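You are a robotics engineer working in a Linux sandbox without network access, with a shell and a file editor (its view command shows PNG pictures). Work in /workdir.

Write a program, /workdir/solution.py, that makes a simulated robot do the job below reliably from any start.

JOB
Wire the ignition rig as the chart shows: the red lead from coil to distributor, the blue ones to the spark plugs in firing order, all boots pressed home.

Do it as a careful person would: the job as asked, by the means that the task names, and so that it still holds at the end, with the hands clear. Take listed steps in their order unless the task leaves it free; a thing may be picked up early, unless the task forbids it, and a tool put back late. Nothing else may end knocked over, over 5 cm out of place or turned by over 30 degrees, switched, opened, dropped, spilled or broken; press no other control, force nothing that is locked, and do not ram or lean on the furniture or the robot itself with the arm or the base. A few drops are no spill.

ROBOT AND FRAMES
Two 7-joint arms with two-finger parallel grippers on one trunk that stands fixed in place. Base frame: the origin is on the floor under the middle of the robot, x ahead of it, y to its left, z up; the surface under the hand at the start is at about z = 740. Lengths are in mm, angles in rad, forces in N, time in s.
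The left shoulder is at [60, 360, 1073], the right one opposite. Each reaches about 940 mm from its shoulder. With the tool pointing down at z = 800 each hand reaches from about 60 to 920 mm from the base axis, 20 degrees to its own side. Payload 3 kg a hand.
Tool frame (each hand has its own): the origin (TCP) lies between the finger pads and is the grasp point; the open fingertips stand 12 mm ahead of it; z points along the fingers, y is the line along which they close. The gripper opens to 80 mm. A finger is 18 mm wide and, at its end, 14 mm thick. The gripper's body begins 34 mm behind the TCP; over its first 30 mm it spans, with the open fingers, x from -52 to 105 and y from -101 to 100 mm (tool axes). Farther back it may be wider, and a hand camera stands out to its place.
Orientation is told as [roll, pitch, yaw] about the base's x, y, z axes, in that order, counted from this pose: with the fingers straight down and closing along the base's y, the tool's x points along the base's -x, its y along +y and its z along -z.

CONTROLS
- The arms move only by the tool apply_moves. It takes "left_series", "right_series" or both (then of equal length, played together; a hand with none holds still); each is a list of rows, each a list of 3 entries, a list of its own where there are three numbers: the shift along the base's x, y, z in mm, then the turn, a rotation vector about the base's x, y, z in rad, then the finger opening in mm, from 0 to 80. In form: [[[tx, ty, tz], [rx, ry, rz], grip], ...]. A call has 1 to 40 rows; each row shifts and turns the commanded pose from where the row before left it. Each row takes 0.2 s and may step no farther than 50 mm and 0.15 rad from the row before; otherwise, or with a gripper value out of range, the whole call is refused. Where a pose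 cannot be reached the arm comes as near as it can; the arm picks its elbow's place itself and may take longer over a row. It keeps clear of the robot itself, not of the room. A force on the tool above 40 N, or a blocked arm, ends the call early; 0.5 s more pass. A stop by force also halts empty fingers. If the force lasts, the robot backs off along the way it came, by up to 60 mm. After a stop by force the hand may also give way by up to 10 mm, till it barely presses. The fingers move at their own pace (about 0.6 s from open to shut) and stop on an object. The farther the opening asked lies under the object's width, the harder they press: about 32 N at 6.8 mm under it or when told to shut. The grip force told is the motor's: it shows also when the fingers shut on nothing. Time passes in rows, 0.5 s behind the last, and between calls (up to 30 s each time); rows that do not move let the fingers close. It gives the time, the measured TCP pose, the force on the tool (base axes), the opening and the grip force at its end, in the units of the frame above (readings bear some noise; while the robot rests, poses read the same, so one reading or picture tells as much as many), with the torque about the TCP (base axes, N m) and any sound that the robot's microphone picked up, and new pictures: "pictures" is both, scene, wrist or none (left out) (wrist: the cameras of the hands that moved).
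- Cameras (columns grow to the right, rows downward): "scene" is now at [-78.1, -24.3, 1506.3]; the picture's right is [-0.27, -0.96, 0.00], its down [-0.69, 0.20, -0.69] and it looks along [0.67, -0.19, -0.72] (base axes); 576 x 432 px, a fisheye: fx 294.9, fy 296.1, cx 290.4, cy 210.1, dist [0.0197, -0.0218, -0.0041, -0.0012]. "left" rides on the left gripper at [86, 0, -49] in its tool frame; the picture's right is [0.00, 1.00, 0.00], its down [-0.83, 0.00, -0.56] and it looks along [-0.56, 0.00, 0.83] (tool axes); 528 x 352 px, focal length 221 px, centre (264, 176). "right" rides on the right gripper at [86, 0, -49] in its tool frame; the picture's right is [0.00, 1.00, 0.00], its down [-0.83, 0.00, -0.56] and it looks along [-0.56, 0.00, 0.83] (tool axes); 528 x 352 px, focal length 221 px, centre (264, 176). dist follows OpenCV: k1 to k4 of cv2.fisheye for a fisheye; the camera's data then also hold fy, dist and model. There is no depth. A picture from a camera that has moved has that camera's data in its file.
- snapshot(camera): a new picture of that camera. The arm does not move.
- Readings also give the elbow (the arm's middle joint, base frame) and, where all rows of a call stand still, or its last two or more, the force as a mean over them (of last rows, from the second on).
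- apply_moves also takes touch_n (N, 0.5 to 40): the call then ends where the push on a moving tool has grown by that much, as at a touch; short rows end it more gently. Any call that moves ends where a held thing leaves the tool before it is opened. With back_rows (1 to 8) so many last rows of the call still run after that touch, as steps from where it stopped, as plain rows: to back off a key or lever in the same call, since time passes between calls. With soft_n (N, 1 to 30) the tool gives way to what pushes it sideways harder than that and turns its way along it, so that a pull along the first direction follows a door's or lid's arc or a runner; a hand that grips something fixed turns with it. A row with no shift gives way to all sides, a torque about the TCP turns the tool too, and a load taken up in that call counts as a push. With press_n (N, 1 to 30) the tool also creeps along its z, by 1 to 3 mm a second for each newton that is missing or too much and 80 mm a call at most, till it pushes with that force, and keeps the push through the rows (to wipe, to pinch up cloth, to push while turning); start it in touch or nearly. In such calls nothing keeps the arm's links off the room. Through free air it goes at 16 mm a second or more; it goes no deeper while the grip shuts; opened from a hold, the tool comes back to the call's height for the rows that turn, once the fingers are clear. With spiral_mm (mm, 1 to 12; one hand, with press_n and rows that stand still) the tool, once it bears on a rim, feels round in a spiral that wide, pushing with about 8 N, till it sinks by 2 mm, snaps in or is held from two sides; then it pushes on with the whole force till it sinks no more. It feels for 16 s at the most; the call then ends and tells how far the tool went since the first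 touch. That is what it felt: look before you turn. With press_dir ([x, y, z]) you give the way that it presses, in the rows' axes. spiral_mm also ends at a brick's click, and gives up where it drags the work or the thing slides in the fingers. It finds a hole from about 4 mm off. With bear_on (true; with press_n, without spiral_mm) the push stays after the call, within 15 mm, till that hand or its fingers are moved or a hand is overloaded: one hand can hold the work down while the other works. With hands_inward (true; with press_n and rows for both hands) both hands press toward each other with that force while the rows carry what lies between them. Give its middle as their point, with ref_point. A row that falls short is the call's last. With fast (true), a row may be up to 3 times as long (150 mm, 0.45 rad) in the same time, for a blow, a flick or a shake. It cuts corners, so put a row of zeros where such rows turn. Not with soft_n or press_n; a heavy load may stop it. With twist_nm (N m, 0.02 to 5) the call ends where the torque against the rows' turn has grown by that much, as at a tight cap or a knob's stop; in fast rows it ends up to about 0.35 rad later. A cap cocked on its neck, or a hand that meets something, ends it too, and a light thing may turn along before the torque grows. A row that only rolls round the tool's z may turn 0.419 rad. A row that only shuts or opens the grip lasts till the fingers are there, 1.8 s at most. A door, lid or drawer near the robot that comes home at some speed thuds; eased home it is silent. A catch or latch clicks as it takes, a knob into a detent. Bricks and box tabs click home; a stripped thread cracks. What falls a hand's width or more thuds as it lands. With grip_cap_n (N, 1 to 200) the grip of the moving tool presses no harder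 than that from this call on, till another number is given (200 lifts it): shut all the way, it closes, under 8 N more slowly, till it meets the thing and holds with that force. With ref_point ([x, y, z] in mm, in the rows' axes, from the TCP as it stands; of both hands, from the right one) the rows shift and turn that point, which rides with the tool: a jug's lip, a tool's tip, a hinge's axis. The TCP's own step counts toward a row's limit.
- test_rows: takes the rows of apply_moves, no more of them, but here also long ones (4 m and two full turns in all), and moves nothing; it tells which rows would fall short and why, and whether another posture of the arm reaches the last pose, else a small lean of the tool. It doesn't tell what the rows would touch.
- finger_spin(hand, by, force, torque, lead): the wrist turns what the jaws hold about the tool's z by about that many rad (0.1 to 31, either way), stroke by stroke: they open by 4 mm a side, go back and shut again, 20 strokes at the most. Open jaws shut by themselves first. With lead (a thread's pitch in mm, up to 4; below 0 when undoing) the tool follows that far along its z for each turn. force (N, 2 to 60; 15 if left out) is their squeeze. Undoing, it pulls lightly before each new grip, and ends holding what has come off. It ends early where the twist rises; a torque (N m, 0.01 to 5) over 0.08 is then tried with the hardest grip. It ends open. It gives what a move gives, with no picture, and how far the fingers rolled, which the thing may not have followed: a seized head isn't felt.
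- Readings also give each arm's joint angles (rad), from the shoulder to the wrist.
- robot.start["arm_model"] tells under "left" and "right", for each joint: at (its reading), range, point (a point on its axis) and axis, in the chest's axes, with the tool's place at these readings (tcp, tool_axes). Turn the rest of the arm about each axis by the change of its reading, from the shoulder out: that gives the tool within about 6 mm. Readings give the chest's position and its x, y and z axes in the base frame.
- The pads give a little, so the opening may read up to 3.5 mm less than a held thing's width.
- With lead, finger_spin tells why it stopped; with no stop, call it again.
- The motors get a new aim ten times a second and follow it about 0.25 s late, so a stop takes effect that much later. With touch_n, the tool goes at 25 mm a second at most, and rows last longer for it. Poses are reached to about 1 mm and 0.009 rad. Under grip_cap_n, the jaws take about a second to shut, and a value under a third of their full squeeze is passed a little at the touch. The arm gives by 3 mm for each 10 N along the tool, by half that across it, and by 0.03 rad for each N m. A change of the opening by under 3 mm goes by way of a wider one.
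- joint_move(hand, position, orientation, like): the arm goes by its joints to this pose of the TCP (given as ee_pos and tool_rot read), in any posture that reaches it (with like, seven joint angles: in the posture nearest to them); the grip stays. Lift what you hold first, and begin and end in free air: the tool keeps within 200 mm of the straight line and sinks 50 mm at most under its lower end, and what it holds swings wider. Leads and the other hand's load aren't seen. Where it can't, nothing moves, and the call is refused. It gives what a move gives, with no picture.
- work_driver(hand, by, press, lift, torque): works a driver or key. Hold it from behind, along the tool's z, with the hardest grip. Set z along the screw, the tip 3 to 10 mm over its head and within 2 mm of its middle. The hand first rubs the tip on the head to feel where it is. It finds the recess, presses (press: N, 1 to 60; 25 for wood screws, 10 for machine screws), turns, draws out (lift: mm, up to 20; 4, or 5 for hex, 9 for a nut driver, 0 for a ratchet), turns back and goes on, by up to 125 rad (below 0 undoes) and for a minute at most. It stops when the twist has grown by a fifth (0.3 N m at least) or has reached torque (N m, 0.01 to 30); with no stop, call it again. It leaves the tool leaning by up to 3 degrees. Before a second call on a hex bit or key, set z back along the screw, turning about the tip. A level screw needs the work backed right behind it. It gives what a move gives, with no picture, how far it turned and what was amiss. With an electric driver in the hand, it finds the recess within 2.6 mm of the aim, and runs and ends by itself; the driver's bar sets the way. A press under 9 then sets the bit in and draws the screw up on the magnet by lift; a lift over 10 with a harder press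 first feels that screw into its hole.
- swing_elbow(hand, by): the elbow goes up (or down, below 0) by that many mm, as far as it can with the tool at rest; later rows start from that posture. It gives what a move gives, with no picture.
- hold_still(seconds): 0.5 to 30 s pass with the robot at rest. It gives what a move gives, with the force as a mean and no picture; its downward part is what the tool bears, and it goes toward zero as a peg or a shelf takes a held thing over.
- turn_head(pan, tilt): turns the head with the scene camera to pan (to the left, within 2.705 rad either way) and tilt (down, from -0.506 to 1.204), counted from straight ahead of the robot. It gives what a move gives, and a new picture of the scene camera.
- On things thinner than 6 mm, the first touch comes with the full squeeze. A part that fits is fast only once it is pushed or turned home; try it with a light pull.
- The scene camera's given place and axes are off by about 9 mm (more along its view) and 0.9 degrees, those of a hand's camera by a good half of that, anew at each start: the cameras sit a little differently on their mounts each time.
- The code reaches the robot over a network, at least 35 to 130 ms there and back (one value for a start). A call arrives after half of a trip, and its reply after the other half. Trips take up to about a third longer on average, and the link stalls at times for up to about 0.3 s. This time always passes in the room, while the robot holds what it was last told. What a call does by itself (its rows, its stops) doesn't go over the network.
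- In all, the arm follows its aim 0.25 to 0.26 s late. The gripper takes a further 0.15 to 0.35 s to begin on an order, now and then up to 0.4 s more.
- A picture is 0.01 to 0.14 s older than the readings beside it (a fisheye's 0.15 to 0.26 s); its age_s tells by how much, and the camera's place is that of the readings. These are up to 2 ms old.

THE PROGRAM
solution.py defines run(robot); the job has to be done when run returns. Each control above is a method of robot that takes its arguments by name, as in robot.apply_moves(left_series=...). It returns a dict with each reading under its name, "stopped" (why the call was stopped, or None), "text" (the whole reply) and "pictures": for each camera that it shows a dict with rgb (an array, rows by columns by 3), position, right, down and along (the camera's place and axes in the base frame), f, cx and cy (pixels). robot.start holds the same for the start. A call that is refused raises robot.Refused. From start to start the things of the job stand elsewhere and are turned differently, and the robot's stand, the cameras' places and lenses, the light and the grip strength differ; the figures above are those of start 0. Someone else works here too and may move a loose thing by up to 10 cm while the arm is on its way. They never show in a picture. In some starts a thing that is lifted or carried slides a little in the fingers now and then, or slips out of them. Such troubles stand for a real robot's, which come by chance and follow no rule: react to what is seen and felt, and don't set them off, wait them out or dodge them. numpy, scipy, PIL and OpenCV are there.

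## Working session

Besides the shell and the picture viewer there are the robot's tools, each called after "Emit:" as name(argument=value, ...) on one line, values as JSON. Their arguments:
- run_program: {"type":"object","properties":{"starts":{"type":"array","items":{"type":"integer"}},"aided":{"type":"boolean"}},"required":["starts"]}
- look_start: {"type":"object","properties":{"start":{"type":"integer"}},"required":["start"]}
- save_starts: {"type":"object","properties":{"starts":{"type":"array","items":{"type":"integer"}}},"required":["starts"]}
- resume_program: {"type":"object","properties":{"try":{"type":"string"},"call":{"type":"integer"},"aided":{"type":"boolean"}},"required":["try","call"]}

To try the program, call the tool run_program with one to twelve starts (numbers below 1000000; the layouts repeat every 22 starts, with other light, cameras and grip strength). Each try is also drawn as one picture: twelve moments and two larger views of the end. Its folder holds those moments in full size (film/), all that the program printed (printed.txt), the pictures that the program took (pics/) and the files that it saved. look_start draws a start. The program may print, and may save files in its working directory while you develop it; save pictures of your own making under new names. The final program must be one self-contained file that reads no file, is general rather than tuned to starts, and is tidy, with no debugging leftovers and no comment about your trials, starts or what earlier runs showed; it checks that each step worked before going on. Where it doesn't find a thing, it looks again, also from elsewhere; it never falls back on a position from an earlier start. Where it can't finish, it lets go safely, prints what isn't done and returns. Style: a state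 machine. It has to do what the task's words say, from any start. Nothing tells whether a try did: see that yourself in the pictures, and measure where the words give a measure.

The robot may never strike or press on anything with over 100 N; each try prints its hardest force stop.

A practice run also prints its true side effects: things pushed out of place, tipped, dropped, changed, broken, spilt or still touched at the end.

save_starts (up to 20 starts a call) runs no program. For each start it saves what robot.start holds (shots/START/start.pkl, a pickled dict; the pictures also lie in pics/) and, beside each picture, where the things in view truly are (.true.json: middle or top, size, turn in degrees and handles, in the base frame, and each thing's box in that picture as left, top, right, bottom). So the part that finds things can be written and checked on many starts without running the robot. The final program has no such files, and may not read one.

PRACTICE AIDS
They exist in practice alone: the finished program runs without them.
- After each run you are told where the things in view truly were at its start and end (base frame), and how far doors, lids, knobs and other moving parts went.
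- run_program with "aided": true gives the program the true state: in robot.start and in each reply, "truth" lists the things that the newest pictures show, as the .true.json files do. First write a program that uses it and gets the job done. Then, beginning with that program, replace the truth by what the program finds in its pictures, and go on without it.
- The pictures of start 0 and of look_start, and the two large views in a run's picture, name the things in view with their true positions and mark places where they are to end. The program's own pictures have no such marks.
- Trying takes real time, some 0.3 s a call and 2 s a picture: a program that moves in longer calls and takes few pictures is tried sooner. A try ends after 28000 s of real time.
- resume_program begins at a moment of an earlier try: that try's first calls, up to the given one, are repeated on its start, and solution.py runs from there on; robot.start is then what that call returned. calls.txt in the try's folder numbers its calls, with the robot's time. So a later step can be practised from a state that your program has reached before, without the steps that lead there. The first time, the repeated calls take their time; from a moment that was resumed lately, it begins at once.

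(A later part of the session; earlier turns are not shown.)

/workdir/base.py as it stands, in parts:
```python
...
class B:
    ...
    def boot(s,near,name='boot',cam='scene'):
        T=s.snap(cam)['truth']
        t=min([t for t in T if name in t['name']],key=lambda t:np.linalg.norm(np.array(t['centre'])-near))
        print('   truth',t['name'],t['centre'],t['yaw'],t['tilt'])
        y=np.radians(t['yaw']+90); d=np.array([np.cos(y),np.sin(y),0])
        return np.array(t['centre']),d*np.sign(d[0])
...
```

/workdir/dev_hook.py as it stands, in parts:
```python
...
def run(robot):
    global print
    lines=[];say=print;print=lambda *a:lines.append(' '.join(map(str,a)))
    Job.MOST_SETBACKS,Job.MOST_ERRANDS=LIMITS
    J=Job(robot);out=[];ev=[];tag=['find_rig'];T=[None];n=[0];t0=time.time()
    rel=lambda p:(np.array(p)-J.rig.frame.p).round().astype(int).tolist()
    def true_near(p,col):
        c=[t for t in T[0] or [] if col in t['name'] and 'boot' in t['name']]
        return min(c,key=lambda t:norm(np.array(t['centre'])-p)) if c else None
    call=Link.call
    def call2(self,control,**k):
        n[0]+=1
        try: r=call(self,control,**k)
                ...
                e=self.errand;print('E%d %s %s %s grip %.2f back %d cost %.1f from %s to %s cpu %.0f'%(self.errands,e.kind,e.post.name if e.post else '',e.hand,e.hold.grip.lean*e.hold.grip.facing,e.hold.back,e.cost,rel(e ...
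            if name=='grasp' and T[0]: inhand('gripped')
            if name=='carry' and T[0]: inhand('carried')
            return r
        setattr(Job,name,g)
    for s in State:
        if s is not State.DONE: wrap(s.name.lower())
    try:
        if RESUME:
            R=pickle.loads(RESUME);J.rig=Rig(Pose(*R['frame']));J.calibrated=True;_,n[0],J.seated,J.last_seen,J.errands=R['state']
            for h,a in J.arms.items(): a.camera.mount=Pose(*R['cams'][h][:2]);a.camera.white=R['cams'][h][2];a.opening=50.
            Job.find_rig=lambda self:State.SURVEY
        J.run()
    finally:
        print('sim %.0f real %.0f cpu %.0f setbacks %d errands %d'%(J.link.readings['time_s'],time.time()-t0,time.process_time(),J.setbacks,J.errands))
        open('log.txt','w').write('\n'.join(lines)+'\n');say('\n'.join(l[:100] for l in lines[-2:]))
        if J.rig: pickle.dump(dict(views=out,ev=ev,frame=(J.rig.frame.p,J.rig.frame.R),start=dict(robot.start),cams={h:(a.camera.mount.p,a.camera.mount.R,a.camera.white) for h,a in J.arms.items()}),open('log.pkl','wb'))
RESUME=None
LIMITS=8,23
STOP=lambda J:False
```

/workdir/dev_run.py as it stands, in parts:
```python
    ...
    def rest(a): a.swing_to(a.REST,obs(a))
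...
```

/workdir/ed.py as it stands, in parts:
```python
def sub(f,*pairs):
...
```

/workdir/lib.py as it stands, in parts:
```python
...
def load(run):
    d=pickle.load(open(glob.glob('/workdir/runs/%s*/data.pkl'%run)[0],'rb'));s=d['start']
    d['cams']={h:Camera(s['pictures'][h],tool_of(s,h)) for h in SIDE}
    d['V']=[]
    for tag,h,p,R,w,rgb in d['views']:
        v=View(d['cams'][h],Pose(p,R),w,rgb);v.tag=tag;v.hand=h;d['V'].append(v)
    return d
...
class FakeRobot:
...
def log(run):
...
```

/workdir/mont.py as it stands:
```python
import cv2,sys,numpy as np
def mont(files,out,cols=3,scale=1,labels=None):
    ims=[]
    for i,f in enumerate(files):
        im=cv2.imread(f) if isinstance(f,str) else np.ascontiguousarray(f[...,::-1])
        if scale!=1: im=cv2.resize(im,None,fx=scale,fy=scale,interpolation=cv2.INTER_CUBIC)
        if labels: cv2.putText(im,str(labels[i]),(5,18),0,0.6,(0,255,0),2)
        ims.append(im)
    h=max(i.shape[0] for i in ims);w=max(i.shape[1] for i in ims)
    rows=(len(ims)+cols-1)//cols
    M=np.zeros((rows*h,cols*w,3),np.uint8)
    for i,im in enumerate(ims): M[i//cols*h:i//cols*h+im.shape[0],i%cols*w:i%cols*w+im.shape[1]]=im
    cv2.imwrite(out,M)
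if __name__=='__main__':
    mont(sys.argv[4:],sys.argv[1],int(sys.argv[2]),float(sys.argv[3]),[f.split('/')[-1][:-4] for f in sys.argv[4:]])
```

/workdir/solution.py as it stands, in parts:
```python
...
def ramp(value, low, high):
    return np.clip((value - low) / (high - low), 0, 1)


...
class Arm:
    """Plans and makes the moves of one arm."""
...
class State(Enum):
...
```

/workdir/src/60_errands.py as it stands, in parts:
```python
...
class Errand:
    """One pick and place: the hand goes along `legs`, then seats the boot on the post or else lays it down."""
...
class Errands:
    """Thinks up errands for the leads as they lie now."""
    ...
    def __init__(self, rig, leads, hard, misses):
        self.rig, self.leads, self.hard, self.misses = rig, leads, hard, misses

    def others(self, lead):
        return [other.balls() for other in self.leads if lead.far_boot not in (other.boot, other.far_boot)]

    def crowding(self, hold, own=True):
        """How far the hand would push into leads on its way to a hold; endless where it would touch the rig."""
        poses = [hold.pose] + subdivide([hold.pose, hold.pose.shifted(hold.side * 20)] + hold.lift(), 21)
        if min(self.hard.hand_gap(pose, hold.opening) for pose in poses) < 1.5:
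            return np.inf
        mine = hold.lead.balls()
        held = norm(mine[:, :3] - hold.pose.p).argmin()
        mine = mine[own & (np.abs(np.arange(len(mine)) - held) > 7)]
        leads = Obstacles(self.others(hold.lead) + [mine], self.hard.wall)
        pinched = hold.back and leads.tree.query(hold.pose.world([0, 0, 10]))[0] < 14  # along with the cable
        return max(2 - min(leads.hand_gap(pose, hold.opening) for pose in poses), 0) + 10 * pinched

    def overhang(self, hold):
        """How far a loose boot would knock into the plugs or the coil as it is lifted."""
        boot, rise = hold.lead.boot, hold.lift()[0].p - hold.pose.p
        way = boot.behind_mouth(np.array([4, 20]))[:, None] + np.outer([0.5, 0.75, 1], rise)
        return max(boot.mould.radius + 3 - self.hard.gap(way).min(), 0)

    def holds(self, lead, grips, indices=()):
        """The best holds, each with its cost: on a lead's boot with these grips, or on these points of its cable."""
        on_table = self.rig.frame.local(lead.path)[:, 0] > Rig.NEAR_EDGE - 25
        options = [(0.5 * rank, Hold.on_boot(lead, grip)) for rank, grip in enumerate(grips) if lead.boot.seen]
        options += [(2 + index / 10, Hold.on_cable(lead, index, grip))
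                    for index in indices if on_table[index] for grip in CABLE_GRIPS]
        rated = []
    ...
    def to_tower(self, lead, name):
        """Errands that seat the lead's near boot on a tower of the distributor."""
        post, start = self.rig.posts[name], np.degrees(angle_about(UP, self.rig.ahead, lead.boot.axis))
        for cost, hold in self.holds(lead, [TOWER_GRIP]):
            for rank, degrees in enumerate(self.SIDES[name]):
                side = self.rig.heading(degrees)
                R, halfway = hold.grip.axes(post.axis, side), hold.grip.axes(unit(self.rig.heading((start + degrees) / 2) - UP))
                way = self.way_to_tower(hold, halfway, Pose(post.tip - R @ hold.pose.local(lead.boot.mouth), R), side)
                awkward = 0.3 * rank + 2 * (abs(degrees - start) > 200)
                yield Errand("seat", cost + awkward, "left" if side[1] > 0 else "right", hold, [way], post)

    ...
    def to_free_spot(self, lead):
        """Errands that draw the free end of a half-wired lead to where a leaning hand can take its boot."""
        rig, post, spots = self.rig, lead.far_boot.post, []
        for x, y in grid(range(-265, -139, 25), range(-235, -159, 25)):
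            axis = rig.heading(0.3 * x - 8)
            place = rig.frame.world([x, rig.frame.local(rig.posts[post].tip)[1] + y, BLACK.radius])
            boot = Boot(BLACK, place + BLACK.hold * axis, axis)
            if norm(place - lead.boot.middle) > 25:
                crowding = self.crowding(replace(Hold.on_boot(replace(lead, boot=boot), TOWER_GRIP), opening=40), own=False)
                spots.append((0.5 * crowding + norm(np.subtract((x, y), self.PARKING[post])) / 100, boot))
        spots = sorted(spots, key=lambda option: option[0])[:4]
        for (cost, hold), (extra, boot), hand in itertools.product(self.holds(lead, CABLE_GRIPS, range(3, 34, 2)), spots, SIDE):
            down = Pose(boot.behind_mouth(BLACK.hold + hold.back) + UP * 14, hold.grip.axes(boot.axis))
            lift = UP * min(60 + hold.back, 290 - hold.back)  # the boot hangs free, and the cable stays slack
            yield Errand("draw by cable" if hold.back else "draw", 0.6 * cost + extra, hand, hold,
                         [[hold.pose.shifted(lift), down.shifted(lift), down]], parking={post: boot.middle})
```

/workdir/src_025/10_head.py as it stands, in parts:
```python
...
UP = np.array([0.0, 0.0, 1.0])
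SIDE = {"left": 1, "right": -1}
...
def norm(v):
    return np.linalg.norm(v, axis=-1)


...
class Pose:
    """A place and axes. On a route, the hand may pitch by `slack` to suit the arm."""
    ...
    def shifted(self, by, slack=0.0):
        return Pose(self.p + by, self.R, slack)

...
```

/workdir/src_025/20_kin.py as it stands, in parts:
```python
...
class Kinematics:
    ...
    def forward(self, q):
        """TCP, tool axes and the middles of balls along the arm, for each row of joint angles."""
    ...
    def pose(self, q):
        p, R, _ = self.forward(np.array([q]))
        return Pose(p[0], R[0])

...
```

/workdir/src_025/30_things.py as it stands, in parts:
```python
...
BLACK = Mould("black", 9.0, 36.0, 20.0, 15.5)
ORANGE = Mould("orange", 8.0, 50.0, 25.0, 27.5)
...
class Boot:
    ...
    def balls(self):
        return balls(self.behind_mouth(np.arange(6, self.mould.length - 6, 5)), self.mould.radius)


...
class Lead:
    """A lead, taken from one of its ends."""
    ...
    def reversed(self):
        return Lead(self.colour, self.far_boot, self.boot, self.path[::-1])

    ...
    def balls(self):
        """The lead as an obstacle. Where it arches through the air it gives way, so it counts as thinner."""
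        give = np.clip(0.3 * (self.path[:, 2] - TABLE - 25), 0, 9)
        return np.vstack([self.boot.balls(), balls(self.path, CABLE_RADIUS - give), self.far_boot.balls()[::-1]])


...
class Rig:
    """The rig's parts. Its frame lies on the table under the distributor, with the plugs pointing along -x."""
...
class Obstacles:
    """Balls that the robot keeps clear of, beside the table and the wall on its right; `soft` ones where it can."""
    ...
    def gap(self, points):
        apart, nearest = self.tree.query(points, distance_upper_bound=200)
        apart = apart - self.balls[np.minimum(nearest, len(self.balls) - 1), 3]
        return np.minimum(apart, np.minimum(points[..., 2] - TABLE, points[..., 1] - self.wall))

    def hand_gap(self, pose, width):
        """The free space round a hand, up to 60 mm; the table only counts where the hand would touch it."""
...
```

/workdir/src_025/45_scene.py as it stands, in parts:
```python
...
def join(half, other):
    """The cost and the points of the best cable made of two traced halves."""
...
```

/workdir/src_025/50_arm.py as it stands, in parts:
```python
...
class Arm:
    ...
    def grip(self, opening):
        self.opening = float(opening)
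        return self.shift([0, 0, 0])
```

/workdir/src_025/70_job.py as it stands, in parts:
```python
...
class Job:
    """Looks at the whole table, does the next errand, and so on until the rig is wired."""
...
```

View /workdir/v/a.png

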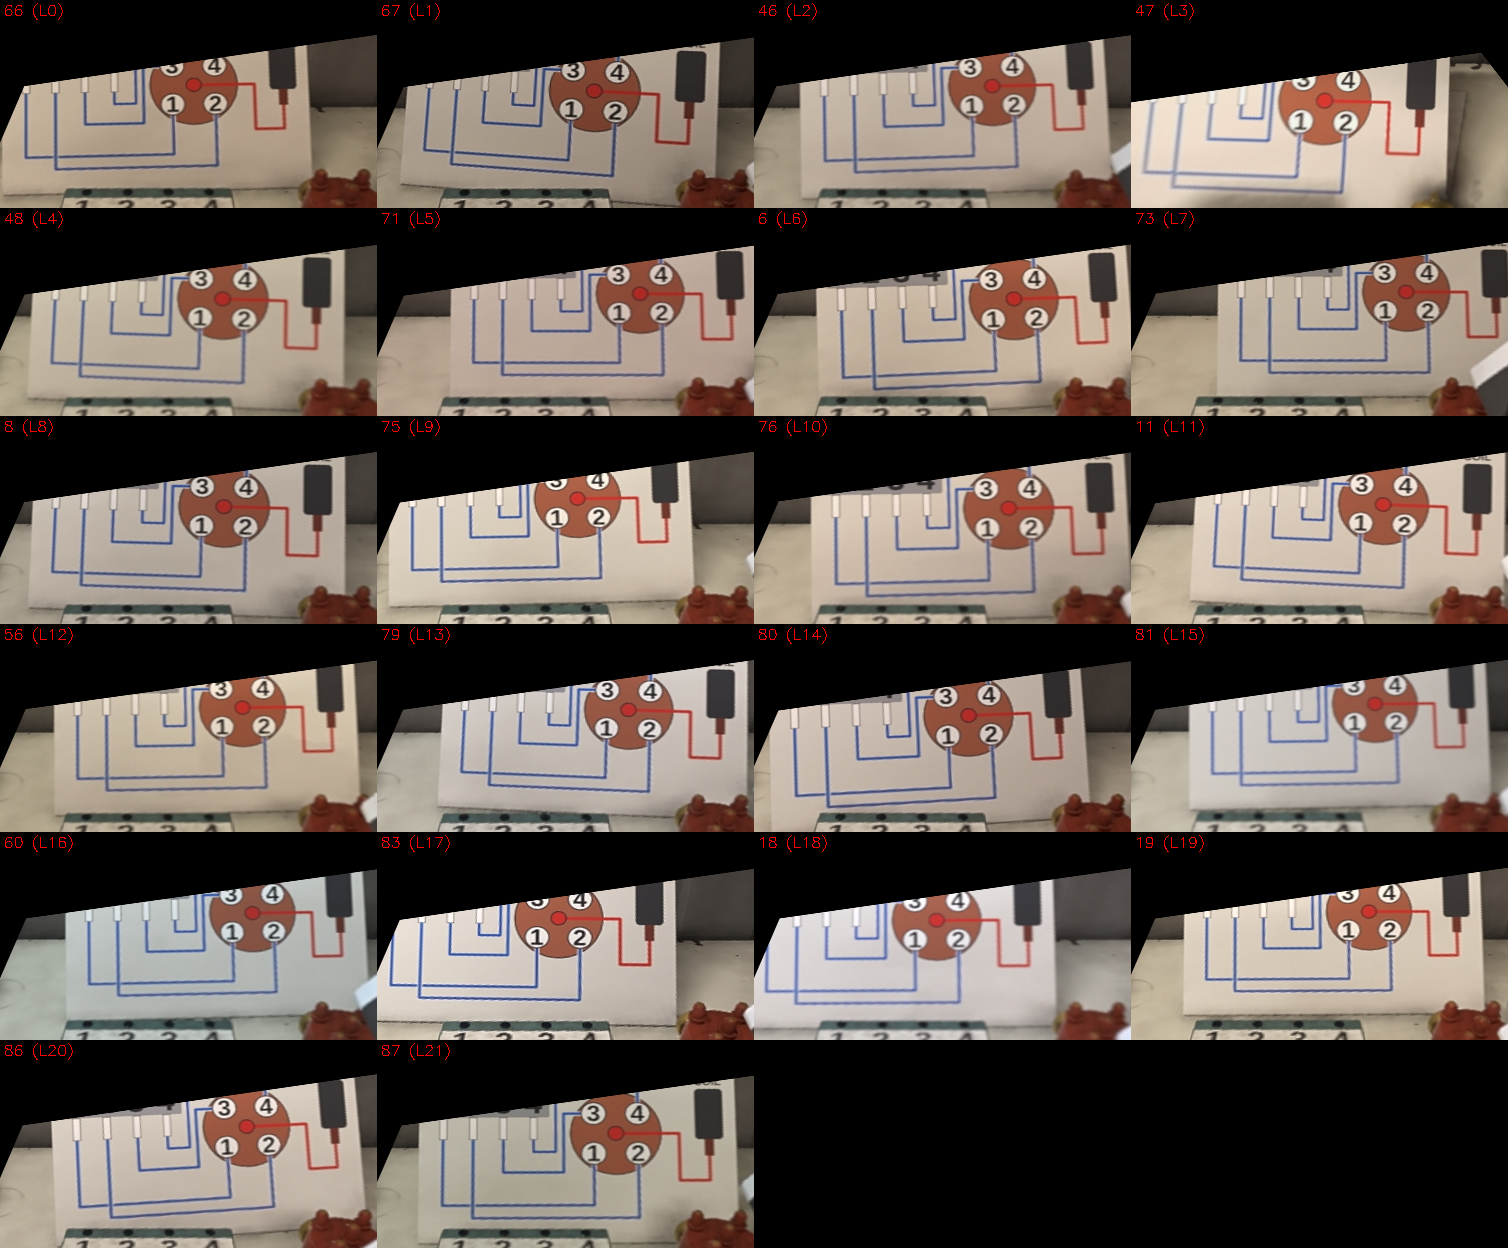

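```bash
cd /workdir && for f in runs/02[345]_start*; do grep -H "seat near left\|draw" $f/log.txt | sed -e 's/runs.//;s/.log.txt//;s/ cpu.*//;s/grip //' ; done | awk '{print}' | cut -c1-130; echo; grep -h "^[a-z_]*: " runs/02[345]_start*/log.txt | sed 's/[0-9.]\+/N/g' | sort | uniq -c | sort -rn; grep -h "^sim" runs/02[345]_start*/log.txt | awk '{print $2,$8,$10}' | tr '\n' ';'
```

```text
023_start0:E15 seat near left left 0.72 back 0 cost 0.0 from [-203, 105, 20] to [-22, 30, 150]
023_start0:E18 draw by cable  right 0.05 back 82 cost 2.9 from [-259, 132, 14] to [-269, 150, 23]
023_start1:E13 seat near left left 0.72 back 0 cost 1.1 from [-225, 93, 18] to [-22, 30, 149]
023_start1:E15 draw  left 0.05 back 0 cost 2.2 from [-270, -53, 16] to [-240, -24, 23]
023_start10:E15 seat near left left 0.72 back 0 cost 0.0 from [-215, 95, 18] to [-22, 30, 149]
023_start11:E12 seat near left left 0.72 back 0 cost 0.0 from [-222, 94, 19] to [-22, 30, 149]
023_start14:E16 seat near left left 0.72 back 0 cost 0.0 from [-212, 92, 18] to [-22, 30, 149]
023_start18:E12 seat near left left 0.72 back 0 cost 5.6 from [-241, 89, 18] to [-22, 30, 149]
023_start19:E10 seat near left left 0.72 back 0 cost 0.0 from [-217, 91, 19] to [-22, 30, 149]
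023_start21:E12 seat near left left 0.72 back 0 cost 1.2 from [-217, 94, 18] to [-22, 30, 149]
023_start6:E12 seat near left left 0.72 back 0 cost 0.0 from [-216, 93, 19] to [-22, 30, 149]
023_start7:E14 seat near left left 0.72 back 0 cost 0.0 from [-209, 100, 18] to [-22, 30, 149]
023_start8:E11 seat near left left 0.72 back 0 cost 1.5 from [-228, 93, 19] to [-22, 30, 149]
023_start8:E14 draw by cable  right 0.05 back 94 cost 5.0 from [-262, 141, 13] to [-269, 163, 23]
024_start46:E9 seat near left left 0.72 back 0 cost 0.0 from [-217, 96, 18] to [-22, 30, 149]
024_start47:E10 seat near left left 0.72 back 0 cost 6.1 from [-216, 97, 20] to [-22, 30, 150]
024_start47:E12 draw by cable  right 0.05 back 82 cost 2.4 from [-263, 39, 13] to [-254, 57, 23]
024_start47:E14 draw by cable  right 0.05 back 106 cost 2.4 from [-248, 136, 13] to [-270, 174, 23]
024_start48:E10 seat near left left 0.72 back 0 cost 0.9 from [-209, 99, 18] to [-22, 30, 149]
024_start48:E11 draw by cable  right 0.05 back 166 cost 3.4 from [-273, 168, 23] to [-272, 189, 23]
024_start49:E11 seat near left left 0.72 back 0 cost 0.2 from [-228, 90, 19] to [-22, 30, 149]
024_start53:E14 draw by cable  right 0.05 back 106 cost 2.4 from [-263, 314, 16] to [-247, 166, 23]
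024_start53:E15 seat near left left 0.72 back 0 cost 10.4 from [-209, 67, 18] to [-22, 30, 149]
024_start53:E16 seat near left left 0.72 back 0 cost 4.0 from [-85, 163, 45] to [-22, 30, 150]
024_start53:E17 seat near left left 0.72 back 0 cost 7.4 from [-85, 163, 44] to [-22, 30, 150]
024_start53:E18 draw by cable  right 0.05 back 46 cost 2.2 from [-124, 140, 45] to [-267, 135, 23]
024_start53:E19 seat near left left 0.72 back 0 cost 7.5 from [-84, 157, 58] to [-22, 30, 148]
024_start53:E20 draw by cable  right 0.05 back 202 cost 3.7 from [-271, 158, 27] to [-274, 224, 23]
024_start53:E21 draw  right 0.05 back 0 cost 1.8 from [-217, 40, 17] to [-190, -28, 23]
024_start54:E17 draw by cable  left -0.05 back 34 cost 1.5 from [-94, -84, 30] to [-205, -250, 23]
024_start54:E23 seat near left left 0.72 back 0 cost 0.0 from [-217, 96, 18] to [-22, 30, 149]
024_start56:E11 seat near left left 0.72 back 0 cost 0.0 from [-211, 98, 19] to [-22, 30, 149]
024_start57:E20 draw by cable  right 0.05 back 58 cost 2.2 from [-236, 143, 21] to [-232, 95, 23]
024_start57:E21 seat near left left 0.72 back 0 cost 0.5 from [-216, 41, 22] to [-22, 30, 149]
024_start57:E22 draw by cable  right 0.05 back 46 cost 2.8 from [-204, 33, 13] to [-267, 44, 23]
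024_start57:E25 draw by cable  right 0.05 back 34 cost 4.3 from [-363, 111, 13] to [-266, 78, 23]
024_start59:E11 seat near left left 0.72 back 0 cost 3.8 from [-216, 97, 19] to [-22, 30, 149]
024_start60:E11 seat near left left 0.72 back 0 cost 0.0 from [-217, 94, 18] to [-22, 30, 149]
024_start61:E12 seat near left left 0.72 back 0 cost 0.2 from [-219, 91, 18] to [-22, 30, 149]
024_start61:E15 draw by cable  right 0.05 back 94 cost 3.5 from [-261, 143, 13] to [-270, 162, 23]
024_start64:E13 seat near left left 0.72 back 0 cost 0.0 from [-216, 93, 19] to [-22, 30, 149]
024_start64:E17 draw by cable  right 0.05 back 94 cost 2.3 from [-228, 149, 13] to [-270, 162, 23]
025_start66:E13 seat near left left 0.72 back 0 cost 1.7 from [-207, 103, 18] to [-22, 30, 149]
025_start67:E14 seat near left left 0.72 back 0 cost 0.0 from [-215, 96, 18] to [-22, 30, 149]
025_start71:E12 seat near left left 0.72 back 0 cost 0.0 from [-210, 97, 19] to [-22, 30, 150]
025_start73:E12 seat near left left 0.72 back 0 cost 8.9 from [-208, 97, 19] to [-22, 30, 149]
025_start75:E14 seat near left left 0.72 back 0 cost 2.7 from [-223, 89, 19] to [-24, 30, 149]
025_start76:E15 seat near left left 0.72 back 0 cost 0.7 from [-210, 94, 18] to [-22, 30, 149]
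025_start79:E10 seat near left left 0.72 back 0 cost 13.2 from [-91, 148, 17] to [-22, 30, 149]
025_start79:E11 draw by cable  right 0.05 back 46 cost 4.8 from [-126, 170, 14] to [-267, 136, 23]
025_start79:E13 seat near left left 0.72 back 0 cost 17.0 from [-84, 149, 17] to [-22, 30, 149]
025_start79:E15 draw by cable  right 0.05 back 34 cost 4.9 from [-115, 164, 15] to [-266, 99, 23]
025_start79:E16 draw by cable  right 0.05 back 46 cost 6.0 from [-125, 170, 14] to [-267, 111, 23]
025_start79:E17 seat near left left 0.72 back 0 cost 14.8 from [-81, 152, 17] to [-22, 30, 149]
025_start79:E19 draw by cable  right 0.05 back 106 cost 3.2 from [-174, 202, 13] to [-269, 196, 23]
025_start79:E20 seat near left left 0.72 back 0 cost 12.5 from [-62, 215, 17] to [-22, 30, 149]
025_start79:E21 seat near left left 0.72 back 0 cost 15.5 from [-62, 215, 17] to [-22, 30, 149]
025_start79:E22 draw by cable  right 0.05 back 70 cost 4.8 from [-130, 200, 13] to [-268, 160, 23]
025_start79:E23 seat near left left 0.72 back 0 cost 6.1 from [-227, 104, 19] to [-22, 30, 149]
025_start80:E16 seat near left left 0.72 back 0 cost 8.5 from [-231, 91, 19] to [-22, 30, 149]
025_start81:E9 draw by cable  right 0.05 back 46 cost 2.1 from [-113, 189, 28] to [-267, 68, 23]
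025_start81:E10 draw by cable  right 0.05 back 130 cost 2.8 from [-174, 140, 42] to [-271, 152, 23]
025_start81:E12 seat near left left 0.72 back 0 cost 1.8 from [-211, 91, 17] to [-22, 30, 149]
025_start81:E13 seat near left left 0.72 back 0 cost 1.7 from [-210, 89, 18] to [-22, 30, 149]
025_start81:E16 draw by cable  right 0.05 back 58 cost 8.2 from [-279, 91, 13] to [-268, 5, 23]
025_start83:E13 seat near left left 0.72 back 0 cost 0.0 from [-217, 95, 18] to [-22, 30, 149]
025_start86:E12 seat near left left 0.72 back 0 cost 8.3 from [-228, 88, 19] to [-22, 30, 149]
025_start86:E15 draw by cable  right 0.05 back 94 cost 3.2 from [-256, 142, 13] to [-269, 138, 23]
025_start87:E11 seat near left left 0.72 back 0 cost 0.0 from [-207, 99, 19] to [-22, 30, 149]

     13 carry: the lead does not come up freely
     11 grasp: a finger has come down on something
      5 carry: stopped (right hand): the held thing left the tool; the commanded pose is now the measured one
      2 grasp: stopped (left hand): the force on the tool passed its limit at N N (the readings are from after the stop); the commanded pose is now the measured one
      2 carry: the right hand is caught on something
      2 carry: stopped (left hand): the held thing left the tool; the commanded pose is now the measured one
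      2 carry: joint_move was refused: it found no way there; nothing moved
      1 seat: the boot does not go home on the near right
      1 seat: the boot does not go home on the near left
      1 grasp: the right hand is caught on something
      1 grasp: stopped (right hand): the force on the tool passed its limit at N N (the readings are from after the stop); the commanded pose is now the measured one
1577 1 19;1469 0 17;1484 3 18;1362 0 15;1591 8 21;1741 0 19;1288 1 15;1224 0 13;1312 0 15;1435 0 15;1468 1 17;1355 0 15;1088 0 12;1333 0 15;1287 0 14;1250 0 14;2061 4 24;2023 1 26;1261 0 14;2282 4 26;1251 1 14;1257 0 14;1511 0 16;1508 2 18;1446 0 16;1468 0 17;1388 0 15;1424 0 15;1486 0 17;1558 1 18;2042 9 26;1695 0 19;1650 4 19;1555 1 16;1420 0 16;1266 0 14;
```

```bash
cd /workdir && sed -n 60,200p lib.py; cat t12.py; cat ed.py
```

```text
    M={'black':BLACK,'orange':ORANGE}
    d['L']={e[1]:[Lead(c,*[Boot(M[b[0]],*b[1:]) for b in B],p) for c,p,B in e[2]] for e in d['ev'] if e[0]=='leads'}
    d['S']={e[4]:e for e in d['ev'] if e[0]=='state'}
    d['tag']=lambda t:[v for v in d['V'] if v.tag==t]
    return d
def job_at(d,k):
    J=fakejob(d['start'],d['rig']);J.scene=Scene(d['tag']('survey%d'%k));_,_,J.seated,J.last_seen,J.errands=d['S'][k];J.leads=d['L'].get(k,[]);return J
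def full(l): return np.vstack([l.boot.mouth,l.path,l.far_boot.mouth])
import os
if os.path.exists('/workdir/v/a.png'): os.remove('/workdir/v/a.png')
def moved(leads,by):
    mb=lambda b:Boot(b.mould,b.mouth+by,b.axis,b.post)
    return [Lead(l.colour,mb(l.boot),mb(l.far_boot),l.path+by) for l in leads]
CAPS=[(607,-109),(607,-59),(657,-209),(657,-9),(707,-159),(707,-9),(757,-209),(757,-109)]
def truth(d,k):
    """true boots (colour, rel centre, id of lead) in survey k"""
    out=[]
    for v in d['tag']('survey%d'%k):
        for t in v.T or []:
            if 'boot' in t['name'] and all(norm(np.array(t['centre'])-o[1])>6 for o in out): out.append((t['name'].split()[0],np.array(t['centre']),t))
    return out
def line(L,C):
    return ' | '.join(l.colour[0]+' '+'-'.join(b.post or '?'*(not b.seen)+'%d,%d,%d@%.0f'%(*(b.middle-C).round(),np.degrees(np.arctan2(b.axis[1],b.axis[0]))) for b in (l.boot,l.far_boot)) for l in L if len(l.posts)<2)
def resurvey(d,k,run=None):
    J=job_at(d,k);V=J.scene.views;n0=(6 if J.seated.issuperset(Rig.PLUGS) else 9)+2*('centre' in J.seated)
    J.leads=d['L'].get(k-1,[]);J.free_ends={l.boot.post:l.far_boot.middle for l in J.leads if len(l.posts)==1 and l.far_boot.seen}
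    for n in (n0,n0+6):
        J.scene=Scene(V[:n]);L=J.make_out_leads(n>n0)
        if len(L)==5: break
    J.leads=L;return J,n>n0
from lib import *
run=sys.argv[1]
for a in sys.argv[2:]:
    s,k=map(int,a.split(':'))
    d=log('%s_start%d'%(run,s));J=job_at(d,k);print(s,k,end=' ')
    J.seated=set().union(*(l.posts for l in J.leads));t=time.time()
    try: J.choose();print('%.0fs lee %.2f'%(time.time()-t,J.arms[J.errand.hand].joints.leeway(np.vstack(J.errand.routes)).min()),end=' ');tell(J)
    except Setback as x: print(x)
def sub(f,*pairs):
    import glob
    f=glob.glob('src/%s*'%f)[0] if f.isdigit() else f
    s=open(f).read()
    for p in pairs:
        assert p[0] in s,(f,p[0])
        if len(p)==2: s=s.replace(*p)
        else:
            i=s.index(p[0]);j=s.index(p[1],i) if p[1] else len(s);s=s[:i]+p[2]+s[j:]
    open(f,'w').write(s)
```

```bash
cd /workdir && export OMP_NUM_THREADS=1 && head -c 600 runs/025_start81/calls.txt; echo; cat > t15.py <<'E'
from lib import *
import re
s=pickle.load(open('/workdir/shots/0/start.pkl','rb'))
J=Job(FakeRobot(s))
np.set_printoptions(precision=2)
for f in sorted(glob.glob('runs/02[0-9]_start*/log.txt')):
    for l in open(f):
        m=re.match(r'\s+#(\d+) refused (\[.*?\]) (\[.*?\]) \[(.*)\]',l)
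        if not m: continue
        q0,q=eval(m[2]),np.array(eval(m[3]));p=np.array(m[4].split(),float)
        h=min(SIDE,key=lambda h:norm(J.arms[h].joints.pose(q).p-p))
        K=J.arms[h].joints;t,R,B=K.forward(q[None]);B=B[0]*[1,SIDE[h],1]
        B0=K.forward(np.array([q0]))[2][0]*[1,SIDE[h],1]
        print(f[5:-8],m[1],h[0],q,'elbow',((B[1]+B[2])/2).round(),'wrist',((B[5]+B[6])/2).round(),'tcp',p,'from elbow',((B0[1]+B0[2])/2).round())
E
python t15.py
```

```text
1 1.9 s joint_move
2 3.8 s joint_move
3 5.8 s joint_move
4 7.9 s joint_move
5 9.8 s joint_move
6 11.7 s joint_move
7 11.8 s snapshot
8 14.0 s joint_move
9 14.1 s snapshot
10 16.6 s joint_move
11 19.0 s joint_move
12 21.5 s joint_move
13 21.5 s snapshot
14 22.9 s joint_move
15 23.0 s snapshot
16 24.9 s joint_move
17 26.7 s joint_move
18 29.0 s joint_move
19 31.2 s joint_move
20 31.3 s snapshot
21 32.6 s joint_move
22 32.7 s snapshot
23 34.2 s joint_move
24 34.3 s snapshot
25 36.1 s joint_move
26 36.1 s snapshot
27 38.5 s joint_move
28 38.5 s snapshot
29 40.1 s joint_move
30 40.1 s snapshot
31 4
021_start0 945 l [ 0.53 -0.32 -0.37  2.37 -0.08  0.95 -3.49] elbow [  52.  399. 1397.] wrist [ 421.  320. 1287.] tcp [ 527.  284. 1093.] from elbow [ 181.  368. 1377.]
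021_start0 995 l [ 0.74 -0.52 -0.58  2.49 -0.22  0.75 -3.36] elbow [  19.  459. 1382.] wrist [ 383.  348. 1284.] tcp [ 528.  286. 1124.] from elbow [ 180.  361. 1377.]
021_start10 233 l [ 1.26  0.71 -0.01  1.52 -0.02  0.96 -0.36] elbow [ 143.  105. 1259.] wrist [ 255. -231. 1089.] tcp [ 282. -306.  877.] from elbow [ 117.  222. 1364.]
021_start10 261 l [ 1.18  0.68  0.08  1.58 -0.1   0.93 -0.61] elbow [ 154.  115. 1267.] wrist [ 258. -218. 1087.] tcp [ 282. -295.  877.] from elbow [ 142.  215. 1354.]
021_start10 330 l [ 1.05  0.35  0.22  1.97 -0.81  0.41 -2.04] elbow [ 136.  192. 1342.] wrist [ 227. -135. 1145.] tcp [ 267. -295.  991.] from elbow [ 174.   84. 1205.]
021_start17 305 r [ 1.53 -0.41 -1.21  2.11  2.04 -0.38  0.84] elbow [ 133.  462. 1375.] wrist [ 488.  306. 1311.] tcp [ 630. -343. 1142.] from elbow [  77.  413. 1395.]
021_start2 334 l [ 1.26 -0.27 -1.33  2.93 -1.2   0.03 -2.69] elbow [ 116.  447. 1383.] wrist [ 306.  369. 1048.] tcp [397. 248. 880.] from elbow [  78.  505. 1366.]
022_start8 82 l [ 0.83  1.23 -0.11  0.84 -0.01  0.9   0.57] elbow [ 286.  126. 1102.] wrist [ 559. -134.  991.] tcp [ 660. -204.  779.] from elbow [ 286.  126. 1102.]
023_start6 719 l [ 0.09  0.27  0.35  2.5  -1.87 -0.18 -1.94] elbow [ 216.  318. 1357.] wrist [ 405.  199. 1034.] tcp [378.  60. 856.] from elbow [ 329.  470. 1221.]
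024_start46 539 l [ 1.71 -0.25 -1.15  2.65 -0.96  0.27 -1.99] elbow [ 141.  395. 1388.] wrist [ 346.  190. 1123.] tcp [429.  59. 959.] from elbow [ 141.  300. 1384.]
024_start53 902 l [-0.77  0.55  1.04  2.49 -1.82 -0.15 -2.44] elbow [ 254.  449. 1321.] wrist [ 430.  261. 1024.] tcp [429.  68. 907.] from elbow [ 203.  421. 1360.]
025_start76 400 r [ 1.14 -0.2  -1.39  2.92 -1.45  0.08 -2.16] elbow [ 114.  438. 1386.] wrist [ 303.  415. 1042.] tcp [ 390. -325.  855.] from elbow [ 247.  300. 1335.]
025_start76 402 r [ 0.71 -0.23 -0.65  2.83 -0.24  0.68 -3.04] elbow [  87.  403. 1396.] wrist [ 338.  343. 1100.] tcp [ 388. -325.  881.] from elbow [ 166.  353. 1382.]
025_start76 404 r [ 1.18 -0.35 -1.32  2.91 -0.89  0.42 -2.61] elbow [ 100.  473. 1377.] wrist [ 312.  386. 1058.] tcp [ 390. -325.  855.] from elbow [ 206.  310. 1361.]
025_start76 406 r [ 1.12 -0.36 -1.11  2.81 -0.52  0.75 -2.84] elbow [  93.  461. 1382.] wrist [ 345.  358. 1099.] tcp [ 388. -325.  881.] from elbow [ 205.  307. 1361.]
025_start76 412 r [ 1.11 -0.08 -1.34  2.92 -1.37 -0.04 -2.19] elbow [ 129.  401. 1390.] wrist [ 302.  413. 1037.] tcp [ 390. -324.  851.] from elbow [ 251.  303. 1332.]
025_start76 420 r [ 1.11 -0.08 -1.34  2.92 -1.37 -0.04 -2.19] elbow [ 129.  401. 1390.] wrist [ 302.  413. 1037.] tcp [ 390. -324.  851.] from elbow [ 162.  337. 1383.]
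025_start81 190 l [ 0.18 -0.33  0.    2.86 -0.05  0.48 -2.89] elbow [  36.  364. 1399.] wrist [ 319.  313. 1132.] tcp [432. 291. 937.] from elbow [ 231.  297. 1345.]
025_start81 698 l [ 1.32  0.11 -0.97  2.62 -1.77 -0.41 -2.01] elbow [ 146.  299. 1382.] wrist [ 385.  240. 1076.] tcp [368.  89. 907.] from elbow [ 245.  378. 1342.]
025_start81 711 l [ 1.68 -0.18 -1.21  2.84 -0.69 -0.13 -2.76] elbow [ 140.  380. 1389.] wrist [ 305.  232. 1065.] tcp [393.  76. 928.] from elbow [ 140.  316. 1387.]
025_start81 713 l [ 1.68 -0.27 -1.1   2.77 -0.36  0.25 -3.01] elbow [ 138.  400. 1388.] wrist [ 310.  198. 1098.] tcp [393.  76. 928.] from elbow [ 140.  314. 1387.]
025_start81 715 l [ 1.57 -0.23 -0.96  2.78 -0.19  0.23 -3.14] elbow [ 128.  386. 1392.] wrist [ 302.  192. 1098.] tcp [393.  76. 928.] from elbow [ 153.  249. 1366.]
025_start81 717 l [ 1.46 -0.21 -0.82  2.78 -0.05  0.23 -3.24] elbow [ 119.  378. 1394.] wrist [ 297.  185. 1102.] tcp [393.  76. 928.] from elbow [ 153.  249. 1366.]
025_start81 719 l [ 1.28 -0.16 -0.61  2.68  0.06  0.39 -3.14] elbow [ 110.  358. 1396.] wrist [ 315.  162. 1125.] tcp [405.  70. 938.] from elbow [ 152.  249. 1366.]
025_start81 722 l [-0.71  0.58  1.11  2.58 -1.85  0.17 -2.19] elbow [ 263.  437. 1317.] wrist [ 384.  217. 1016.] tcp [382.  60. 855.] from elbow [ 161.  327. 1382.]
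025_start81 743 l [-1.39  1.13  1.54  2.84 -1.87  0.51 -2.54] elbow [ 193.  628. 1206.] wrist [ 327.  291. 1054.] tcp [363.  99. 940.] from elbow [ 254.  589. 1203.]
025_start81 746 l [-1.39  1.13  1.54  2.84 -1.87  0.51 -2.54] elbow [ 193.  628. 1206.] wrist [ 327.  291. 1054.] tcp [363.  99. 940.] from elbow [ 213.  608. 1220.]
025_start81 748 l [-1.46  1.3   1.48  2.87 -2.1   0.45 -2.49] elbow [ 175.  656. 1151.] wrist [ 320.  307. 1042.] tcp [363.  99. 970.] from elbow [ 191.  577. 1279.]
025_start81 750 l [-1.5   1.31  1.59  2.89 -1.95  0.48 -2.56] elbow [ 164.  659. 1156.] wrist [ 315.  307. 1069.] tcp [ 363.   99. 1000.] from elbow [ 181.  626. 1220.]
025_start81 797 l [ 0.7   0.1  -0.33  2.54 -1.99 -0.38 -1.84] elbow [ 161.  310. 1380.] wrist [ 405.  225. 1084.] tcp [372.  87. 907.] from elbow [ 239.  336. 1345.]
```

```bash
cd /workdir && export OMP_NUM_THREADS=1 && python - <<'E'
from ed import sub
sub('60',
("""        self.rig, self.leads, self.hard, self.misses = rig, leads, hard, misses
""","""        self.rig, self.leads, self.hard, self.misses = rig, leads, hard, misses
        plugged = [lead for lead in leads if lead.boot.post]
        self.rigid = Obstacles([hard.balls] + [lead.boot.balls() for lead in plugged], hard.wall)
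        self.eaves = np.vstack([np.zeros((0, 4))] + [lead.balls()[:28] for lead in plugged])
"""),
("""endless where it would touch the rig.\"\"\"
""","""endless where it would touch what is fixed.\"\"\"
"""),
("""        if min(self.hard.hand_gap(pose, hold.opening) for pose in poses) < 1.5:
""","""        fixed = self.hard if hold.lead.boot.post else self.rigid
        if min(fixed.hand_gap(pose, hold.opening) for pose in poses) < 1.5:
"""),
("""        return max(boot.mould.radius + 3 - self.hard.gap(way).min(), 0)
""","""        return max(boot.mould.radius + 3 - self.hard.gap(way).min(), 0)

    def tucked(self, lead):
        \"\"\"How far from its near mouth a lead lies under those that stand out stiffly from their plugs.\"\"\"
        parts = lead.balls()[:30]
        under = (cdist(parts[:, :2], self.eaves[:, :2]) < parts[:, 3:] + 8) & (parts[:, 2:3] + 5 < self.eaves[:, 2])
        return norm(parts[under.any(1), :3] - lead.boot.mouth).max(initial=0)
"""),
("""                awkward = 0.3 * rank + 2 * (abs(degrees - start) > 200)
""","""                awkward = 0.3 * rank + 2 * (abs(degrees - start) > 200) + 12 * (self.tucked(lead) > 0)
"""),
("""        spots = sorted(spots, key=lambda option: option[0])[:4]
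""","""        spots, tucked = sorted(spots, key=lambda option: option[0])[:4], self.tucked(lead)
"""),
("""            yield Errand("draw by cable" if hold.back else "draw", 0.6 * cost + extra, hand, hold,
                         [[hold.pose.shifted(lift), down.shifted(lift), down]], parking={post: boot.middle})
""","""            out = hold.pose.shifted(-min(tucked, 90) * hold.grip.facing * hold.pose.R[:, 0])
            cost = 0.6 * cost + extra + 0.1 * max(tucked + 20 - hold.back, 0) * (tucked > 0)
            yield Errand("draw by cable" if hold.back else "draw", cost, hand, hold,
                         [[out.shifted(UP * 40), out.shifted(lift), down.shifted(lift), down]], parking={post: boot.middle})
"""))
E
cat > t16.py <<'E'
from lib import *
for f in sorted(glob.glob('runs/02[2345]_start*/log.pkl')):
    d=pickle.load(open(f,'rb'));rig=Rig(Pose(*d['frame']));M={'black':BLACK,'orange':ORANGE}
    L={e[1]:[Lead(c,*[Boot(M[b[0]],*b[1:]) for b in B],p) for c,p,B in e[2]] for e in d['ev'] if e[0]=='leads'}
    o=[]
    for k,ls in L.items():
        E=Errands(rig,ls,Obstacles([rig.balls],-900),[])
        for l in ls:
            if l.boot.post and not l.far_boot.post and E.tucked(l.reversed())>0: o.append('%d %s %.0f %s'%(k,l.boot.post,E.tucked(l.reversed()),(l.far_boot.middle-rig.frame.p).round().astype(int).tolist()))
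    if o: print(f[5:-8],' | '.join(o[:6]))
E
python t16.py; python t12.py 025 79:9 79:10 79:19 81:8
```

```text
022_start0 24 plug 1 65 [-56, 274, 10]
022_start10 20 plug 3 26 [-45, 264, 18] | 20 plug 4 26 [-49, 265, 13]
022_start14 12 plug 4 60 [-61, 186, 18] | 14 plug 3 66 [-50, 196, 16] | 16 plug 1 26 [-75, 190, 8] | 17 plug 1 48 [-73, 187, 8] | 18 plug 1 126 [-77, 177, 8] | 19 plug 1 132 [-80, 171, 8]
024_start53 14 plug 3 54 [-124, -67, 9] | 15 plug 1 11 [-84, 164, 37] | 16 plug 1 16 [-84, 165, 37] | 17 plug 1 11 [-84, 165, 36]
025_start79 9 plug 1 66 [-89, 147, 9] | 10 plug 1 72 [-84, 147, 9] | 11 plug 1 72 [-83, 147, 9] | 12 plug 1 72 [-83, 148, 9] | 13 plug 1 72 [-83, 147, 9] | 14 plug 1 72 [-83, 147, 9]
025_start81 8 plug 3 83 [-72, 211, 12] | 9 plug 3 83 [-64, 207, 11]
79 9 1s lee 0.87 draw by cable  right 0.05 190.0 3.9 [-259.  235.   13.] [-273.  255.   23.]
79 10 1s lee 0.69 draw by cable  right 0.05 82.0 6.8 [-158.  187.   13.] [-268.  172.   23.]
79 19 1s lee 0.65 draw by cable  right 0.05 70.0 5.1 [-130.  200.   13.] [-268.  160.   23.]
81 8 1s lee 0.58 draw by cable  right 0.05 130.0 2.6 [-178.  137.   44.] [-271.  152.   23.]
```

```bash
cd /workdir && ls; cat mk.sh; grep -l RESUME *.py *.sh; cat res*.py 2>/dev/null
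```

```text
__pycache__
base.py
col.py
coll.py
dev_arm.py
dev_chor.py
dev_coll.py
dev_hook.py
dev_run.py
e1.py
e2.py
e3.py
e4.py
ed.py
fitcases.pkl
kin.py
lib.py
map.py
mk.sh
mont.py
o1.txt
o2.txt
old
ov.py
pics
pv.py
runs
seat.pkl
sh.sh
shots
solution.py
src
src_020
src_021
src_022
src_023
src_024
src_025
start0
t.py
t1.py
t10.py
t11.py
t12.py
t13.py
t14.py
t15.py
t16.py
t2.py
t3.py
t4.py
t5.py
t6.py
t7.py
t8.py
t9.py
tri.py
v
zoom.py
cat src/*.py dev_hook.py > solution.py; [ -n "$1" ] && echo "$1" >> solution.py; python3 -m py_compile solution.py
dev_hook.py
solution.py
```

```bash
cd /workdir && export OMP_NUM_THREADS=1 && python - <<'E'
from ed import sub
sub('dev_hook.py',("""    J=Job(robot);out""","""    if RESUME:
        for k_,v_ in pickle.loads(RESUME)['start'].items(): robot.start[k_]=v_
    J=Job(robot);out"""),
("""            Job.find_rig=lambda self:State.SURVEY
""","""            Job.find_rig=lambda self:State.SURVEY
            J.free_ends=R['free'];J.arms['right'].rest[0]=Arm.REST[0]-0.55*ramp(-J.rig.frame.p[1],40,210)
            PRE(J)
"""),("RESUME=None\n","RESUME=None\nPRE=lambda J:None\n"))
E
cat > res.py <<'E'
from lib import *
import os
run,k=sys.argv[1],int(sys.argv[2]);d=log(run);s=d['start']
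free={l.boot.post:l.far_boot.middle for l in d['L'].get(k-1,[]) if l.boot.post and l.far_boot.seen}
R=dict(frame=d['frame'],state=d['S'][k],cams=d['cams'],free=free,start=dict(arm_model=s['arm_model'],pictures={c:{a:b for a,b in p.items() if a!='rgb'} for c,p in s['pictures'].items()}))
os.system('sh mk.sh');open('solution.py','a').write('RESUME=%r\n%s\n'%(pickle.dumps(R),'\n'.join(sys.argv[3:])))
print('call',d['S'][k][1])
E
python res.py 025_start79 9 "LIMITS=8,20" "STOP=lambda J:'near left' in J.seated"; sed -n 548,556p runs/025_start79/calls.txt
```

```text
call 553
548 854.0 s apply_moves
549 855.6 s joint_move
550 856.7 s joint_move
551 857.8 s joint_move
552 860.1 s joint_move
553 862.4 s joint_move
554 863.6 s apply_moves
555 865.6 s joint_move
556 867.7 s joint_move
```

Emit:
resume_program(try="025_start79", call=553, aided=true)

```text
start 79: the program ran to its end; ended at 1266 s after 265 calls; force stops 0; side effects: none; picture: runs/026_start79/film.png
truly, at the start (base frame, mm): blue ignition lead middle [348.0, 134.0, 744.0]; black tower boot middle [482.0, 162.0, 749.0], turned -64.0 degrees; orange plug boot middle [447.0, 219.0, 748.0], turned -64.0 degrees; blue ignition lead middle [325.0, 3.0, 744.0]; black tower boot middle [451.0, 56.0, 749.0], turned -53.0 degrees; orange plug boot middle [406.0, 105.0, 748.0], turned -53.0 degrees; blue ignition lead middle [405.0, 41.0, 752.0]; black tower boot middle [517.0, -12.0, 749.0], turned -115.0 degrees; orange plug boot middle [539.0, 51.0, 748.0], turned -113.0 degrees; blue ignition lead middle [360.0, -159.0, 744.0]; black tower boot middle [496.0, -165.0, 749.0], turned -79.0 degrees; orange plug boot middle [477.0, -102.0, 748.0], turned -79.0 degrees; red ignition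 lead middle [347.0, -319.0, 744.0]; black tower boot middle [480.0, -313.0, 749.0], turned -73.0 degrees; black tower boot middle [461.0, -250.0, 749.0], turned -73.0 degrees; wiring chart middle [809.0, 6.0, 873.0], turned -94.0 degrees
truly, at the end (base frame, mm): blue ignition lead middle [383.0, 18.0, 757.0]; black tower boot middle [341.0, -149.0, 749.0], turned 180.0 degrees; orange plug boot middle [560.0, 27.0, 785.0], turned -90.0 degrees; blue ignition lead middle [384.0, 101.0, 755.0]; black tower boot middle [354.0, -69.0, 749.0], turned -172.0 degrees; orange plug boot middle [560.0, 119.0, 785.0], turned -90.0 degrees; blue ignition lead middle [405.0, 20.0, 764.0]; black tower boot middle [431.0, -132.0, 749.0], turned -170.0 degrees; orange plug boot middle [560.0, 73.0, 785.0], turned -90.0 degrees; blue ignition lead middle [497.0, 38.0, 877.0]; black tower boot middle [584.0, -87.0, 860.0], turned 8.0 degrees; orange plug boot middle [559.0, 165.0, 786.0], turned -89.0 degrees; red ignition lead middle [500.0, -142.0, 863.0]; black tower boot middle [607.0, -110.0, 860.0], turned 177.0 degrees; black tower boot middle [567.0, -230.0, 785.0], turned -91.0 degrees
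Not done: plug 3 to the far left tower; plug 4 to the far right tower; plug 2 to the near right towe
sim 1266 real 372 cpu 52 setbacks 1 errands 14
```

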